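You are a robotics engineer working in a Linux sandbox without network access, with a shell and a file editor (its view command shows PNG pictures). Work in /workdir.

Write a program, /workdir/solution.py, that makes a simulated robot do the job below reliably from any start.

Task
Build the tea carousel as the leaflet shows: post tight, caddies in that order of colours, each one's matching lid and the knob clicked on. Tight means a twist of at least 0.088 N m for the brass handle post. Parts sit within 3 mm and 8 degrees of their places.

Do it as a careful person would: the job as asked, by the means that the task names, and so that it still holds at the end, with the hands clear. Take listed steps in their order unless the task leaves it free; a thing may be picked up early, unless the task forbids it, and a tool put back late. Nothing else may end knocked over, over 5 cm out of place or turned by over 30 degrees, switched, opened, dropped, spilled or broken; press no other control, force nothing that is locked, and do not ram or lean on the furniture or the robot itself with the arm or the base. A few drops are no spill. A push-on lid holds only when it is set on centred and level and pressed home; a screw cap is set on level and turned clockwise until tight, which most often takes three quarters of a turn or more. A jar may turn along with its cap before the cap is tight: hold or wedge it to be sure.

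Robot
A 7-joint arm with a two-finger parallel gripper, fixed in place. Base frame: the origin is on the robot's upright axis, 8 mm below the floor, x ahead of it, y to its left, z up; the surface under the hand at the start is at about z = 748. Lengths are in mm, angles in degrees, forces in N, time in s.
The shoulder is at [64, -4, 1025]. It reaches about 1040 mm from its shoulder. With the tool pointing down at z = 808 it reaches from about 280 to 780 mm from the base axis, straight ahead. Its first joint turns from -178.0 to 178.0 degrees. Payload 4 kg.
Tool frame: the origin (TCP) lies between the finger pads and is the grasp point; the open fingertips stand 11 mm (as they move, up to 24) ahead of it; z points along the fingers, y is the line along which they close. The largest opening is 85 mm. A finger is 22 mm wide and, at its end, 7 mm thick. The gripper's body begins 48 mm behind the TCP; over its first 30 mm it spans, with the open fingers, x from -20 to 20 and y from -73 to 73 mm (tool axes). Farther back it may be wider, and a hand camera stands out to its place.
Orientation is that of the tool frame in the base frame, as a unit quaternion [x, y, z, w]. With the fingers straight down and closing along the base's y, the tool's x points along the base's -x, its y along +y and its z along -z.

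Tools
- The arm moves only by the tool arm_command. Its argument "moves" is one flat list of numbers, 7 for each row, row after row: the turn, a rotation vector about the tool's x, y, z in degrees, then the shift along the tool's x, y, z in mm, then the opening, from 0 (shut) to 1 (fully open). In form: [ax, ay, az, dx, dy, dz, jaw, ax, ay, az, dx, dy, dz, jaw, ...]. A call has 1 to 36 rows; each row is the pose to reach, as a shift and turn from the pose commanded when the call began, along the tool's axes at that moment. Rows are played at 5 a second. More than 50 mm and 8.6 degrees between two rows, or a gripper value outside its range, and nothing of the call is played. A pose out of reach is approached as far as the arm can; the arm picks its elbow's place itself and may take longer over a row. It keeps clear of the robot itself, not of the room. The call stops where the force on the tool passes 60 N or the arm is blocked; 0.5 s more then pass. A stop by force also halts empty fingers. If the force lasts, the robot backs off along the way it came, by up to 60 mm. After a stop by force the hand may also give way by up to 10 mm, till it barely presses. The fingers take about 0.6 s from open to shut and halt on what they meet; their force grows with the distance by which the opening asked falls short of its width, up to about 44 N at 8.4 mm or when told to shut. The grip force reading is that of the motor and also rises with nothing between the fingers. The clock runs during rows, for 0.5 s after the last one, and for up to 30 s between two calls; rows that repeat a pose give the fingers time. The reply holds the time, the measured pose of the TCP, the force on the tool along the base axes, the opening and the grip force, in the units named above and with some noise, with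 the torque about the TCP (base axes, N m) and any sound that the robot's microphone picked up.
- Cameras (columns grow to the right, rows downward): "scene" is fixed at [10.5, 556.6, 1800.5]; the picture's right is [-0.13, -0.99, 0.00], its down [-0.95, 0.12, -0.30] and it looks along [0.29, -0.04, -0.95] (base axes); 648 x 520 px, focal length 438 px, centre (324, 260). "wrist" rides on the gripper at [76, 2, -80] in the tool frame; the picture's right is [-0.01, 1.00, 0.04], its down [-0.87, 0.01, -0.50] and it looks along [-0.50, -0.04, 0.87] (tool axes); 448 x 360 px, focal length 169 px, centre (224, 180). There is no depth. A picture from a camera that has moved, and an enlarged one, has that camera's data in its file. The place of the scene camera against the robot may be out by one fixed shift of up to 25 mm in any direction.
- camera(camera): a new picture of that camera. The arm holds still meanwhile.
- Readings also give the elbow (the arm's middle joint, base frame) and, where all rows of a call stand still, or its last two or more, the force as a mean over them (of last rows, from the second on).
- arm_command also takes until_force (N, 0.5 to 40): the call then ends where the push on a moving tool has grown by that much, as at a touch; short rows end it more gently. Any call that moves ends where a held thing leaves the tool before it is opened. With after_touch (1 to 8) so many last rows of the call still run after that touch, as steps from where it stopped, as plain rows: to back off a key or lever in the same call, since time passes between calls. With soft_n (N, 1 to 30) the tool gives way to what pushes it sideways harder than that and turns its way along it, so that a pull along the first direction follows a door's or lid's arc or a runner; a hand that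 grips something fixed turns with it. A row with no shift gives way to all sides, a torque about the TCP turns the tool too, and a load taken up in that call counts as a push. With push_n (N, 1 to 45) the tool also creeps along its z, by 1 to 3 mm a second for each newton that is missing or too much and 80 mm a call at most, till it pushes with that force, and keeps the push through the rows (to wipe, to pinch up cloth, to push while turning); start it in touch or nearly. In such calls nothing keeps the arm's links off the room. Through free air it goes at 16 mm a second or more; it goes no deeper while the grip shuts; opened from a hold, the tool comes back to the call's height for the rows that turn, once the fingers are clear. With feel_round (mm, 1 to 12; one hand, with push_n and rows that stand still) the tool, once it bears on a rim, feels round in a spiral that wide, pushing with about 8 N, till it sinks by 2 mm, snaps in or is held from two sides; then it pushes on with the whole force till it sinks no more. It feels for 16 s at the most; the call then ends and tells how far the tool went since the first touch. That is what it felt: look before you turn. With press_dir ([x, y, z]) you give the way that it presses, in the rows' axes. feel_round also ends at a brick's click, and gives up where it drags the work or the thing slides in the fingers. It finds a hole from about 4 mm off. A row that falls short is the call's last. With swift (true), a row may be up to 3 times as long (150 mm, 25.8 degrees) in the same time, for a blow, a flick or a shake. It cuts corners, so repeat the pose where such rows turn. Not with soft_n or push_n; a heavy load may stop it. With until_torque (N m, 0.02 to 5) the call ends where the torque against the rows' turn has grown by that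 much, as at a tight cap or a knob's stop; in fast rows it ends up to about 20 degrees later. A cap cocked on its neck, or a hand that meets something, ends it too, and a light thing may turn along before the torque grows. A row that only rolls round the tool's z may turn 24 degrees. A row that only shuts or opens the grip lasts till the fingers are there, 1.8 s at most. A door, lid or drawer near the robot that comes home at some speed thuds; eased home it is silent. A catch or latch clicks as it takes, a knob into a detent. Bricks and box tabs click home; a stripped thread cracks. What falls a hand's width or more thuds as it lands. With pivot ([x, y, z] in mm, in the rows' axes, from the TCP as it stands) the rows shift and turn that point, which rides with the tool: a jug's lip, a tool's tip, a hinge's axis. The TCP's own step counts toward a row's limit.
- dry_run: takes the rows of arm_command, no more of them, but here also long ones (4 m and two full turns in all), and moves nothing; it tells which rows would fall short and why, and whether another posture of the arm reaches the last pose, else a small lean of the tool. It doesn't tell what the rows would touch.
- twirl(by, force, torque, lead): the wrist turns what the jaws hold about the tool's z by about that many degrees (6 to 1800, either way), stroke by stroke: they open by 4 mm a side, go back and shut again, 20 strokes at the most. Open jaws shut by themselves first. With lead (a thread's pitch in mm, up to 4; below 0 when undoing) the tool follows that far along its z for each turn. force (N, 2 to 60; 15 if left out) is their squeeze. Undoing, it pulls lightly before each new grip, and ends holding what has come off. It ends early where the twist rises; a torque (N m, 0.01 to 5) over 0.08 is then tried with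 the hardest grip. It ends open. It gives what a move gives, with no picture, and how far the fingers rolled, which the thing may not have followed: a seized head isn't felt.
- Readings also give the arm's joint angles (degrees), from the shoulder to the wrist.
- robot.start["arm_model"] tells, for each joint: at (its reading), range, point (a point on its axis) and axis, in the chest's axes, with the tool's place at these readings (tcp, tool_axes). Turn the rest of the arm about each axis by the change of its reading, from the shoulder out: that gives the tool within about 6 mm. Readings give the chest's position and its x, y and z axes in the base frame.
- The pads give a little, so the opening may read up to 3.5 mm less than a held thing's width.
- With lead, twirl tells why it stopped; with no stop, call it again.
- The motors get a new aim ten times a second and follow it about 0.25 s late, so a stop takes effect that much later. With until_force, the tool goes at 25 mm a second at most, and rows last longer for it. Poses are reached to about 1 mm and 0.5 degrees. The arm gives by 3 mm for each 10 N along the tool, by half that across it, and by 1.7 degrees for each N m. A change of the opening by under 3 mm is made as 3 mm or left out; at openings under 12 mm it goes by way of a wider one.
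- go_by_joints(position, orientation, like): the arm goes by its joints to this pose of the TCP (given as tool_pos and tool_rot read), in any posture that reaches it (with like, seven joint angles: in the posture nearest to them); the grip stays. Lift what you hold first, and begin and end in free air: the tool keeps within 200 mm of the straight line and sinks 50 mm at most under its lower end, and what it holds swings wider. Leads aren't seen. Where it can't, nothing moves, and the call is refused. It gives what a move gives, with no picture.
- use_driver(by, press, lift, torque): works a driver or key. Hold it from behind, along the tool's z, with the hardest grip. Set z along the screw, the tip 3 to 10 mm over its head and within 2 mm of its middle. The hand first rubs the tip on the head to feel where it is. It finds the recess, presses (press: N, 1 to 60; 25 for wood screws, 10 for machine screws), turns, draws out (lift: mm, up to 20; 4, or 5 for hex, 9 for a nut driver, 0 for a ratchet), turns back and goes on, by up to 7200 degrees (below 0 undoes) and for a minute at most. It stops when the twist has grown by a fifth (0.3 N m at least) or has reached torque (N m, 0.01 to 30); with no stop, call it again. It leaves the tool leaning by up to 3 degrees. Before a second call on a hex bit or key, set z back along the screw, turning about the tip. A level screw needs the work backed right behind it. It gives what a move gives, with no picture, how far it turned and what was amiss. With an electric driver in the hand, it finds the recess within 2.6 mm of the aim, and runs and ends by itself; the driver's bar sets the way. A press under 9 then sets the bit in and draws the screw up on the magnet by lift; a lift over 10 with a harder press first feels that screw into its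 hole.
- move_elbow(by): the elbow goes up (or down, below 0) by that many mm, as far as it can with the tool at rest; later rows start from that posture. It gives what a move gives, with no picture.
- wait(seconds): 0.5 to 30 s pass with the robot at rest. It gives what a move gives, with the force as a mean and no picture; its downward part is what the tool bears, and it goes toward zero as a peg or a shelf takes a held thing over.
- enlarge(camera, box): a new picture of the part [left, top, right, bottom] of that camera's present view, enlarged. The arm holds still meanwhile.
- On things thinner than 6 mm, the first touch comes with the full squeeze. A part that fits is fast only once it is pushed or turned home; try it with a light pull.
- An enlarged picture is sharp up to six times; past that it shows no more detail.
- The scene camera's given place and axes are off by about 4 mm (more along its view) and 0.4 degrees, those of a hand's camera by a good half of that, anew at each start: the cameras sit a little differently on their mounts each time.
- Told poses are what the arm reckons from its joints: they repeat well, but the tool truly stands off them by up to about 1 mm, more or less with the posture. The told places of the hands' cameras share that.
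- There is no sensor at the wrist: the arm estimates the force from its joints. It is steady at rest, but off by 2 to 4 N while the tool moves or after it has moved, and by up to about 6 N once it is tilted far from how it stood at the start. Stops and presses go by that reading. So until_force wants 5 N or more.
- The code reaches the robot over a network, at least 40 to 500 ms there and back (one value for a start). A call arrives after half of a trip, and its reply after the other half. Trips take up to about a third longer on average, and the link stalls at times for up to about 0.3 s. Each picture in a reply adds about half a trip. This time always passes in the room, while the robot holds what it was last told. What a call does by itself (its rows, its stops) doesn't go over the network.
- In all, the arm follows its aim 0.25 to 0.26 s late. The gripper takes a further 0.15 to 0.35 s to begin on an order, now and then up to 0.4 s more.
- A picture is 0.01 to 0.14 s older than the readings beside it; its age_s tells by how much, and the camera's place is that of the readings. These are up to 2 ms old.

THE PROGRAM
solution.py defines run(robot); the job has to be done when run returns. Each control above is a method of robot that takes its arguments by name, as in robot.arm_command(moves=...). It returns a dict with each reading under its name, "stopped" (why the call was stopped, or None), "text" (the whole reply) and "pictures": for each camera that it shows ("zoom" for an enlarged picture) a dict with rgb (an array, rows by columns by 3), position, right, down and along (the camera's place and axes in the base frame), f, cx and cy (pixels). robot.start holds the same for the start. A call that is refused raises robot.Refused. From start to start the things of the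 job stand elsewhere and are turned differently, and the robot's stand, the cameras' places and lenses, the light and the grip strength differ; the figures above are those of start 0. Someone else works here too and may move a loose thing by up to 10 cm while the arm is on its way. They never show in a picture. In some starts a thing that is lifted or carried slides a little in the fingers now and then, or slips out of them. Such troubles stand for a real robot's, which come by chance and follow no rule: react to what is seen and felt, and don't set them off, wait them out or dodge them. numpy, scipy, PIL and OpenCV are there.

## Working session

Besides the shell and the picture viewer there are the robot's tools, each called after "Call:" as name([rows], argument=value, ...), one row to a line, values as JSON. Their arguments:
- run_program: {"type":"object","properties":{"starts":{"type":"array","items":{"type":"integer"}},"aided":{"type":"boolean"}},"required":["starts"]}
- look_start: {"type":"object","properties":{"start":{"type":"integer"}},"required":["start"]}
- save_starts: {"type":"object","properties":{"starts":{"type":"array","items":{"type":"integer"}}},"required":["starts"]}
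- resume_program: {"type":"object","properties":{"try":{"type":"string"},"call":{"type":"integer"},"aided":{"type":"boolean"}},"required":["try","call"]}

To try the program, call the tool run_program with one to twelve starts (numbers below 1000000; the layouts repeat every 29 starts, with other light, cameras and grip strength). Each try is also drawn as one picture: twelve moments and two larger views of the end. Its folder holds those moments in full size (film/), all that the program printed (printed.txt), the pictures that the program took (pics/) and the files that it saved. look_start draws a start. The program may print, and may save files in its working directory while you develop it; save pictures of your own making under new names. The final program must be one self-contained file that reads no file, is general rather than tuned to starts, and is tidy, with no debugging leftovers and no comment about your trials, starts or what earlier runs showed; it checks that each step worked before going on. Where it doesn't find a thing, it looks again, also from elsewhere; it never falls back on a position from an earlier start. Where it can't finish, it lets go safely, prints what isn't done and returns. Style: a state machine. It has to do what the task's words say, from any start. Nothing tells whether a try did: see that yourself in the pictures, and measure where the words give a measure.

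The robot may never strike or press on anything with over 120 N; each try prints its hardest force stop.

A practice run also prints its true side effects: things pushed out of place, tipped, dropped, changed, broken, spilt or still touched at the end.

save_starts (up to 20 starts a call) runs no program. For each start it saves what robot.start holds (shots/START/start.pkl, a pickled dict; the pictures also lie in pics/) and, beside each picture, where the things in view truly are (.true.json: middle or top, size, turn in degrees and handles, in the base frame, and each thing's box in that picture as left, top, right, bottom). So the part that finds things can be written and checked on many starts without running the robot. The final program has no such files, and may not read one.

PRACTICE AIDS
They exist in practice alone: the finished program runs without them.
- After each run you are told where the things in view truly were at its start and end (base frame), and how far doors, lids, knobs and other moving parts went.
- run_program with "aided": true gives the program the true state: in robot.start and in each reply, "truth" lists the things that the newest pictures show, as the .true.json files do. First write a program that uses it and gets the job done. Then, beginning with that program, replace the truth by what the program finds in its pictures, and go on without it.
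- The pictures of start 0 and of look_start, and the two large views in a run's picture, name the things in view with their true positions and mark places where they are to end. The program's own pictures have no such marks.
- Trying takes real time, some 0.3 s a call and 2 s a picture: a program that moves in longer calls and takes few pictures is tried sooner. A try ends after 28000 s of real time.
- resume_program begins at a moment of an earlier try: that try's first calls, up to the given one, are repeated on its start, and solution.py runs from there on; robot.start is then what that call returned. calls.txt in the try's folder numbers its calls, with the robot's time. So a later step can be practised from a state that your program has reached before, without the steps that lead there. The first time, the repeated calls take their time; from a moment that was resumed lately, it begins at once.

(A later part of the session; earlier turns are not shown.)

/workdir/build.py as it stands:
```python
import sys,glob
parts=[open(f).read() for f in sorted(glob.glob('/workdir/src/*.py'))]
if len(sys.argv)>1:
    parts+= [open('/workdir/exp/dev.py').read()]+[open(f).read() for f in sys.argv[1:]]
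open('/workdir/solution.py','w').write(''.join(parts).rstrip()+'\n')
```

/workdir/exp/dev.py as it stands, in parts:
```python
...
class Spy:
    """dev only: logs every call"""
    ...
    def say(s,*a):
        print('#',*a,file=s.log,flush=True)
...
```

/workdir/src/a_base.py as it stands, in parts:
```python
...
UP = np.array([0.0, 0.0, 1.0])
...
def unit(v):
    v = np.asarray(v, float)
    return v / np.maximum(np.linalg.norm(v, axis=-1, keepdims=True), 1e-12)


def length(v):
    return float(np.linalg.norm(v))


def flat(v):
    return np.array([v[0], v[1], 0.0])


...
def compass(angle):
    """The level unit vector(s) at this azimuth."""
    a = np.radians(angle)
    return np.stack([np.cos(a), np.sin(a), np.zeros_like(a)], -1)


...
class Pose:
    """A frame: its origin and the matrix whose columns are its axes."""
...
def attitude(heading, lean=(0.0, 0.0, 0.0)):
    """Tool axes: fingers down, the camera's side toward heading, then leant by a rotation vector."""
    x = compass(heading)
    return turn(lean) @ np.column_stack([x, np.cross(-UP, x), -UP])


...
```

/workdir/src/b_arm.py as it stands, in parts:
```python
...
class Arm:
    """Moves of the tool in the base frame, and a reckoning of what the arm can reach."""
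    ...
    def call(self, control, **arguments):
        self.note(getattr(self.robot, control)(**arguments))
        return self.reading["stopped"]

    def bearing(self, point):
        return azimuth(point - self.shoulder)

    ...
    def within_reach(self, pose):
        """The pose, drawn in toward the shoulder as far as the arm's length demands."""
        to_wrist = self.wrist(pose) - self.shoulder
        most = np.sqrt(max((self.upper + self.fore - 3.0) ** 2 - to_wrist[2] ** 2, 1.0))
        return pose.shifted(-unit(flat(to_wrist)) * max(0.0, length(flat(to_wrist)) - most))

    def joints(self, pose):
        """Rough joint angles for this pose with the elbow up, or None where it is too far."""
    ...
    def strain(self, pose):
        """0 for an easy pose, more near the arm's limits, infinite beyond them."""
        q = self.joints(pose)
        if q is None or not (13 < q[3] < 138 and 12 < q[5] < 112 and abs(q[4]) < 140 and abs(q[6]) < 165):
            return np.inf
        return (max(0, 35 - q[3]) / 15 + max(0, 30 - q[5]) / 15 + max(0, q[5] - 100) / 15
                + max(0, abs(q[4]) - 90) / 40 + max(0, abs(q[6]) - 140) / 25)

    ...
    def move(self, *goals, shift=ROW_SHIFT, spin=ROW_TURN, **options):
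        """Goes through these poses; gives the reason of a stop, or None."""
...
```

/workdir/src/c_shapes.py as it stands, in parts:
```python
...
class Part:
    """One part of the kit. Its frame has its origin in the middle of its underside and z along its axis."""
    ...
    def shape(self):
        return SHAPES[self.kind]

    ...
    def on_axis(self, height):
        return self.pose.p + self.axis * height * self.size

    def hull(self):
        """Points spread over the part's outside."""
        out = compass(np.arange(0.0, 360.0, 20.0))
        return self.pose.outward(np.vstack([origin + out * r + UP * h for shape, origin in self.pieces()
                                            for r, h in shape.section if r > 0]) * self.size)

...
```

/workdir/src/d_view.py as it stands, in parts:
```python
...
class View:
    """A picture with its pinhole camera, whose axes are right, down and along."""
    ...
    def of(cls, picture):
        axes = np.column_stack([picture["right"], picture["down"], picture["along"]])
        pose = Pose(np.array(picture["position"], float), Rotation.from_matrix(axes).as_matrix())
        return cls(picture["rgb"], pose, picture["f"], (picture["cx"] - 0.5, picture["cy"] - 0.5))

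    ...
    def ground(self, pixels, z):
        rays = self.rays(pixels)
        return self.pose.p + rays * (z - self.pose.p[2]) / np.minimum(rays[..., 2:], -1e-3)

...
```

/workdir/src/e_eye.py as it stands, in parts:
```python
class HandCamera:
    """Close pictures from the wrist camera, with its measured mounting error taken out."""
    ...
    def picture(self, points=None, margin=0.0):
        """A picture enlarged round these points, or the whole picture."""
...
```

View /workdir/tmp/a.png

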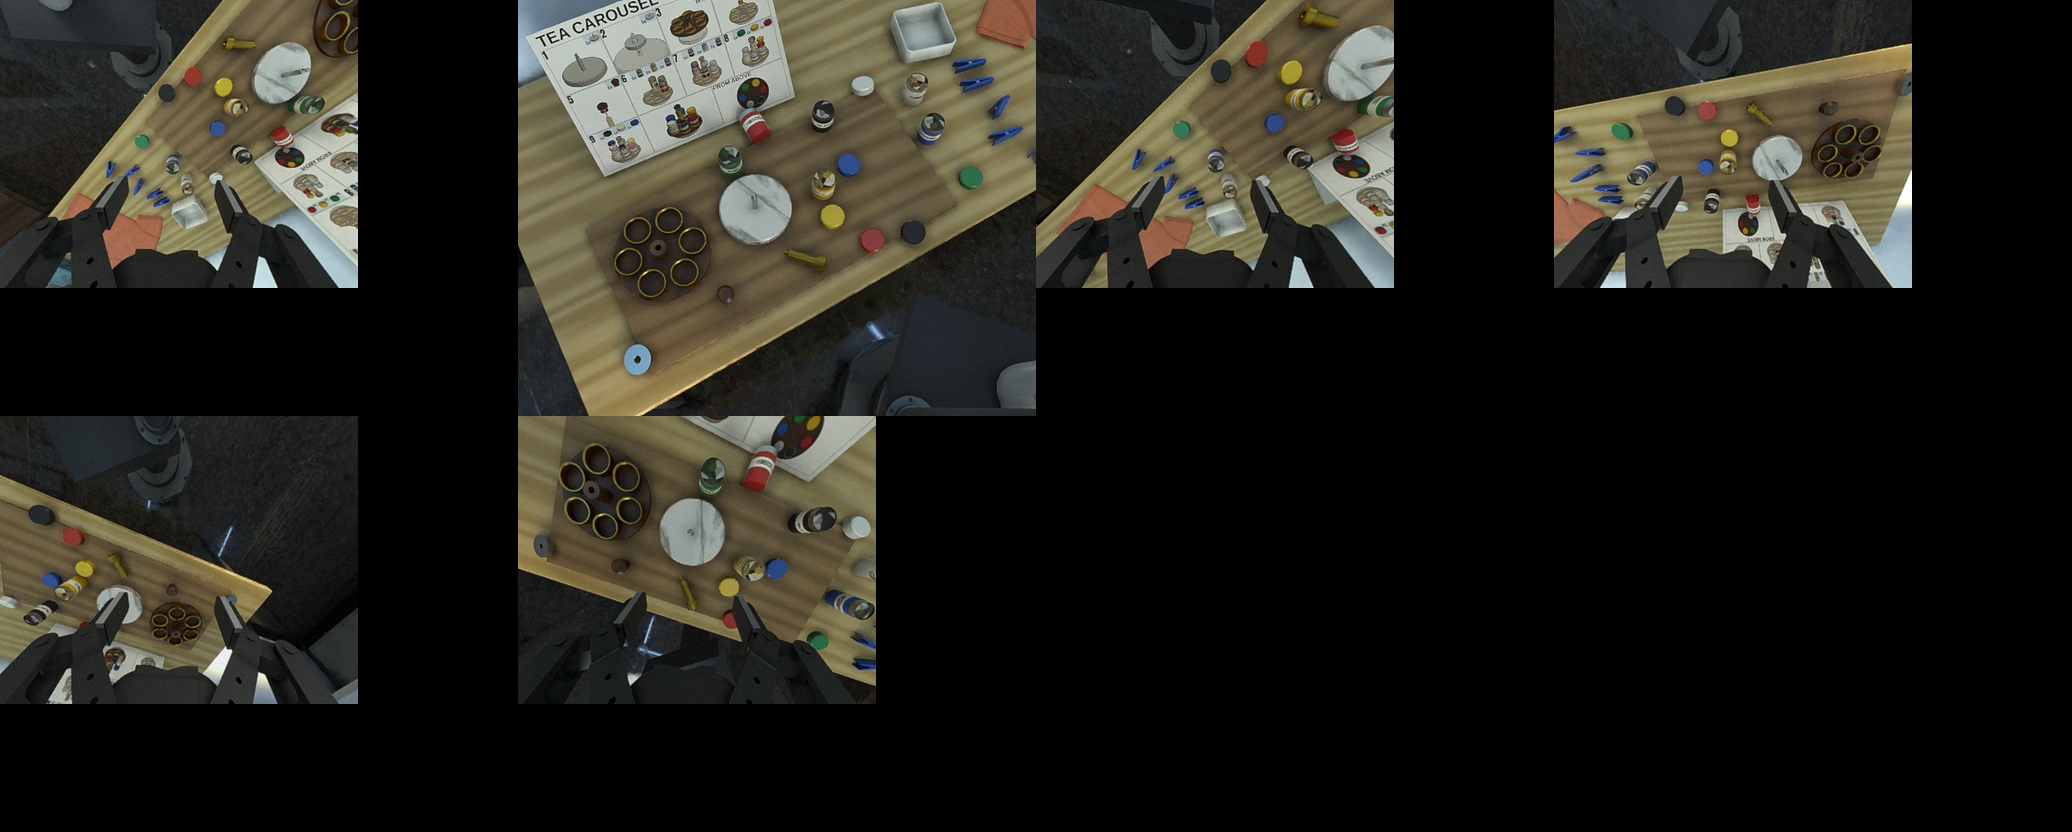

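```bash
cd /workdir
cat > exp/s1.py <<'E'
def tiles(robot,cam):
    p=robot.camera(camera=cam)['pictures'][cam]; h,w=p['rgb'].shape[:2]
    for j in range(3):
        for i in range(3): robot.enlarge(camera=cam,box=[i*w/3,j*h/3,(i+1)*w/3,(j+1)*h/3])
def run(robot):
    robot=Spy(robot); a=Arm(robot); eye=HandCamera(a); t0=time.time()
    v=View.of(robot.start['pictures']['scene']); c=v.ground(v.centre,748); b=a.bearing(c)
    side=max((-90,90),key=lambda s:length(flat(a.shoulder+compass(b+s)*260-v.pose.p)))
    def at(az,r,z,rel): return Pose(flat(a.shoulder)+compass(az)*r+UP*z,attitude(az+rel))
    b0=a.bearing(a.pose.p)
    a.move(*[at(z,280,1100,90) for z in np.linspace(b0,b+side,4)[1:]])
    tiles(robot,'scene')
    T=robot.truth; f=T['marble carousel foot']; s=f['size'][0]/140
    foot=Part('foot',Pose(np.array([*f['centre'][:2],f['foot_top_z'][0]]),np.eye(3)),s); fb=a.bearing(foot.pose.p); z=foot.pose.p[2]
    a.move(at(b+side/2,300,1100,90))
    for d in ((35,-2,-32) if side>0 else (-32,-2,35)):
        a.move(at(fb+d,470,z+270,90)); 
        if abs(a.reading['joint angles'][2])>20:
            a.call('go_by_joints',position=a.pose.p.tolist(),orientation=Rotation.from_matrix(a.pose.R).as_quat().tolist(),like=a.joints(a.pose).tolist())
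        tiles(robot,'wrist')
    for rel,lean,d,off in ((90,0,360,.45),(90,30,230,-.3),(0,15,420,0),(0,0,190,0),(-90,0,360,-.45),(-90,30,230,.3)):
        R=attitude(fb+rel,np.cross(compass(fb+rel),UP)*lean)
        g=a.within_reach(Pose(foot.on_axis(30)-R@(eye.told.p+d*unit([-.27,off,1])),R)); robot.say(round(a.strain(g),1),(g.p-foot.pose.p)@compass(fb))
        a.move(g); eye.picture(foot.hull(),12)
    out=compass(fb)
    g=a.within_reach(Pose(foot.pose.p+out*20+UP*230,attitude(fb,np.cross(out,UP)*35))); robot.say(a.strain(g))
    if a.strain(g)<9: a.move(g); tiles(robot,'wrist')
E
python3 build.py exp/s1.py
```

```text
(no output)
```

Call:
run_program(starts=[1,7,15], aided=true)

```text
start 1: the program ran to its end; ended at 49 s after 71 calls; force stops 0; side effects: none; picture: runs/012_start1/film.png
truly, at the start (base frame, mm): marble carousel foot middle [558.0, 206.0, 803.0], turned -87.0 degrees; steel bearing middle [432.0, 581.0, 753.0], turned 100.0 degrees; wooden turntable middle [623.0, 419.0, 780.0], turned -55.0 degrees; red tea caddy middle [675.0, -31.0, 789.0], turned -8.0 degrees; yellow tea caddy middle [625.0, -189.0, 780.0], turned -97.0 degrees; green tea caddy middle [672.0, 200.0, 789.0], turned 96.0 degrees; blue tea caddy middle [394.0, -58.0, 789.0], turned -80.0 degrees; white tea caddy middle [714.0, -97.0, 785.0], turned 84.0 degrees; black tea caddy middle [671.0, 76.0, 789.0], turned -119.0 degrees; brass handle post middle [388.0, 456.0, 767.0], turned 82.0 degrees; wooden knob middle [416.0, 280.0, 774.0], turned 87.0 degrees; red caddy lid middle [424.0, -206.0, 757.0], turned -88.0 degrees; yellow caddy lid middle [512.0, 71.0, 765.0], turned -170.0 degrees; green caddy lid middle [412.0, -131.0, 765.0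], turned 72.0 degrees; blue caddy lid middle [416.0, 155.0, 765.0], turned -61.0 degrees; white caddy lid middle [426.0, 62.0, 765.0], turned 148.0 degrees
truly, at the end (base frame, mm): marble carousel foot middle [558.0, 206.0, 803.0], turned -87.0 degrees; steel bearing middle [432.0, 581.0, 753.0], turned 100.0 degrees; wooden turntable middle [623.0, 419.0, 780.0], turned -55.0 degrees; red tea caddy middle [675.0, -31.0, 789.0], turned -8.0 degrees; yellow tea caddy middle [625.0, -189.0, 780.0], turned -97.0 degrees; green tea caddy middle [672.0, 200.0, 789.0], turned 96.0 degrees; blue tea caddy middle [394.0, -58.0, 789.0], turned -80.0 degrees; white tea caddy middle [714.0, -97.0, 785.0], turned 84.0 degrees; black tea caddy middle [671.0, 76.0, 789.0], turned -119.0 degrees; brass handle post middle [388.0, 456.0, 767.0], turned 82.0 degrees; wooden knob middle [416.0, 280.0, 774.0], turned 87.0 degrees; red caddy lid middle [424.0, -206.0, 757.0], turned -88.0 degrees; yellow caddy lid middle [512.0, 71.0, 765.0], turned -170.0 degrees; green caddy lid middle [412.0, -131.0, 765.0], turned 72.0 degrees; blue caddy lid middle [416.0, 155.0, 765.0], turned -61.0 degrees; white caddy lid middle [426.0, 62.0, 765.0], turned 148.0 degrees

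start 7: the program crashed; ended at 29 s after 37 calls; force stops 0; side effects: none; picture: runs/012_start7/film.png
truly, at the start (base frame, mm): marble carousel foot middle [213.0, 552.0, 792.0], turned -27.0 degrees; steel bearing middle [-117.0, 649.0, 751.0], turned 111.0 degrees; wooden turntable middle [74.0, 686.0, 771.0], turned 9.0 degrees; red tea caddy middle [378.0, 615.0, 762.0], turned -41.0 degrees; yellow tea caddy middle [297.0, 444.0, 779.0], turned 142.0 degrees; green tea caddy middle [281.0, 628.0, 779.0], turned -131.0 degrees; blue tea caddy middle [484.0, 281.0, 770.0], turned -24.0 degrees; white tea caddy middle [562.0, 334.0, 770.0], turned -127.0 degrees; black tea caddy middle [434.0, 491.0, 779.0], turned 57.0 degrees; brass handle post middle [152.0, 432.0, 761.0], turned 91.0 degrees; wooden knob middle [39.0, 543.0, 765.0], turned 31.0 degrees; red caddy lid middle [228.0, 324.0, 757.0], turned -180.0 degrees; yellow caddy lid middle [248.0, 409.0, 757.0], turned 103.0 degrees; green caddy lid middle [419.0, 178.0, 748.0], turned -142.0 degrees; blue caddy lid middle [361.0, 411.0, 757.0], turned -55.0 degrees; white caddy lid middle [544.0, 438.0, 756.0], turned 50.0 degrees
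truly, at the end (base frame, mm): marble carousel foot middle [213.0, 552.0, 792.0], turned -27.0 degrees; steel bearing middle [-117.0, 649.0, 751.0], turned 111.0 degrees; wooden turntable middle [74.0, 686.0, 771.0], turned 9.0 degrees; red tea caddy middle [378.0, 615.0, 762.0], turned -41.0 degrees; yellow tea caddy middle [297.0, 444.0, 779.0], turned 142.0 degrees; green tea caddy middle [281.0, 628.0, 779.0], turned -131.0 degrees; blue tea caddy middle [484.0, 281.0, 770.0], turned -24.0 degrees; white tea caddy middle [562.0, 334.0, 770.0], turned -127.0 degrees; black tea caddy middle [434.0, 491.0, 779.0], turned 57.0 degrees; brass handle post middle [152.0, 432.0, 761.0], turned 91.0 degrees; wooden knob middle [39.0, 543.0, 765.0], turned 31.0 degrees; red caddy lid middle [228.0, 324.0, 757.0], turned -180.0 degrees; yellow caddy lid middle [248.0, 409.0, 757.0], turned 103.0 degrees; green caddy lid middle [419.0, 178.0, 748.0], turned -142.0 degrees; blue caddy lid middle [361.0, 411.0, 757.0], turned -55.0 degrees; white caddy lid middle [544.0, 438.0, 756.0], turned 50.0 degrees
Traceback (most recent call last):
  File "solution.py", line 713, in run
    a.call('go_by_joints',position=a.pose.p.tolist(),orientation=Rotation.from_matrix(a.pose.R).as_quat().tolist(),like=a.joints(a.pose).tolist())
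    ~~~~~~^^^^^^^^^^^^^^^^^^^^^^^^^^^^^^^^^^^^^^^^^^^^^^^^^^^^^^^^^^^^^^^^^^^^^^^^^^^^^^^^^^^^^^^^^^^^^^^^^^^^^^^^^^^^^^^^^^^^^^^^^^^^^^^^^^^^^^^^
  File "solution.py", line 144, in call
    self.note(getattr(self.robot, control)(**arguments))
              ~~~~~~~~~~~~~~~~~~~~~~~~~~~~^^^^^^^^^^^^^
  File "solution.py", line 679, in g
    try: r=f(**k)
           ~^^^^^
Refused: it found no way there; nothing moved

start 15: the program ran to its end; ended at 57 s after 69 calls; force stops 0; side effects: none; picture: runs/012_start15/film.png
truly, at the start (base frame, mm): marble carousel foot middle [287.0, 666.0, 796.0], turned -51.0 degrees; steel bearing middle [23.0, 714.0, 754.0], turned -82.0 degrees; wooden turntable middle [151.0, 806.0, 774.0], turned -8.0 degrees; blue tea caddy middle [396.0, 454.0, 782.0], turned -139.0 degrees; yellow tea caddy middle [535.0, 336.0, 774.0], turned -137.0 degrees; red tea caddy middle [375.0, 583.0, 782.0], turned -94.0 degrees; green tea caddy middle [491.0, 263.0, 774.0], turned 77.0 degrees; white tea caddy middle [475.0, 619.0, 782.0], turned 72.0 degrees; black tea caddy middle [104.0, 536.0, 779.0], turned 18.0 degrees; brass handle post middle [186.0, 534.0, 763.0], turned 52.0 degrees; wooden knob middle [-19.0, 668.0, 767.0], turned -29.0 degrees; blue caddy lid middle [462.0, 385.0, 758.0], turned -6.0 degrees; yellow caddy lid middle [399.0, 319.0, 758.0], turned -59.0 degrees; red caddy lid middle [522.0, 506.0, 758.0], turned -21.0 degrees; green caddy lid middle [260.0, 486.0, 758.0], turned 50.0 degrees; white caddy lid middle [630.0, 420.0, 750.0], turned 135.0 degrees
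truly, at the end (base frame, mm): marble carousel foot middle [287.0, 666.0, 796.0], turned -51.0 degrees; steel bearing middle [23.0, 714.0, 754.0], turned -82.0 degrees; wooden turntable middle [151.0, 806.0, 774.0], turned -8.0 degrees; blue tea caddy middle [396.0, 454.0, 782.0], turned -139.0 degrees; yellow tea caddy middle [535.0, 336.0, 774.0], turned -137.0 degrees; red tea caddy middle [375.0, 583.0, 782.0], turned -94.0 degrees; green tea caddy middle [491.0, 263.0, 774.0], turned 77.0 degrees; white tea caddy middle [475.0, 619.0, 782.0], turned 72.0 degrees; black tea caddy middle [104.0, 536.0, 779.0], turned 18.0 degrees; brass handle post middle [186.0, 534.0, 763.0], turned 52.0 degrees; wooden knob middle [-19.0, 668.0, 767.0], turned -29.0 degrees; blue caddy lid middle [462.0, 385.0, 758.0], turned -6.0 degrees; yellow caddy lid middle [399.0, 319.0, 758.0], turned -59.0 degrees; red caddy lid middle [522.0, 506.0, 758.0], turned -21.0 degrees; green caddy lid middle [260.0, 486.0, 758.0], turned 50.0 degrees; white caddy lid middle [630.0, 420.0, 750.0], turned 135.0 degrees
```

```bash
cd /workdir; tmp/lg 012_start7 | cut -c1-220 | sed -e 's/ F .* q / q /'; tmp/lg 012_start15 | cut -c1-260 | sed -e 's/ F .* q / q /'
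```

```text
2 m20} t 5.1 p [325.8,-85.7,1100.1] q [10,-6,25,101,2,84,87] 
13 m9} t 12.1 p [327.3,137.3,1100.2] q [29,-2,2,98,0,83,90] 
14 m8} t 14.5 p [406.8,317.2,1019.2] q [41,23,-2,82,1,74,89] 
25 m9} t 21.4 p [201.2,448.2,1018.4] q [64,24,-13,82,6,75,85] 
36 m10} t 28.6 p [-97.2,442.8,1020.6] q [92,26,-27,81,12,76,80] 
37 go_by_joints REFUSED it found no way there; nothing moved
2 m25} t 6.0 p [320.1,-102.9,1100.4] q [23,-7,39,102,5,84,84] 
13 m9} t 11.7 p [335.1,120.5,1099.7] q [41,-2,17,99,0,83,90] 
14 m8} t 14.0 p [424.5,296.5,1019.4] q [47,24,12,82,-5,76,94] 
25 m9} t 19.7 p [226.1,438.3,1018.9] q [69,23,0,82,0,75,90] 
36 m10} t 25.7 p [-70.6,450.8,1019.8] q [93,25,-20,81,8,76,83] 
# 0.0 -144.27993844866938
47 m11} t 31.8 p [238.9,529.9,1016.1] q [68,36,-8,61,5,83,87] 
# inf -14.973437854807612
49 m8} t 34.5 p [339.8,632.4,880.7] q [52,76,-18,11,-12,101,102] 
# 0.0 -57.855534710937
51 m17} t 39.0 p [267.8,611.7,1097.6] q [75,37,9,47,-6,82,3] 
# 0.0 -34.14675371822342
53 m9} t 41.8 p [274.6,633.9,880.1] q [73,59,7,41,-6,81,2] 
# 0.0 -142.61428497997633
55 m15} t 45.9 p [244.4,529.8,1016.0] q [85,38,29,61,-18,85,-78] 
# inf -14.839173088900013
57 m8} t 48.6 p [223.5,671.7,880.3] q [92,75,37,14,-6,100,-99] 
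# 0.0
59 m19} t 53.5 p [293.6,685.4,979.8] q [73,38,3,76,-4,32,2] 
```

```bash
cd /workdir && python3 - <<'E'
s=open('exp/s1.py').read()
s='\n'.join(l for l in s.split('\n') if 'go_by' not in l and "['joint angles'][2]" not in l)
s=s.replace('(90,30,230,-.3)','(90,30,240,.15)').replace('(-90,30,230,.3)','(-90,30,240,-.15)')
open('exp/s1.py','w').write(s)
E
python3 build.py exp/s1.py
```

```text
(no output)
```

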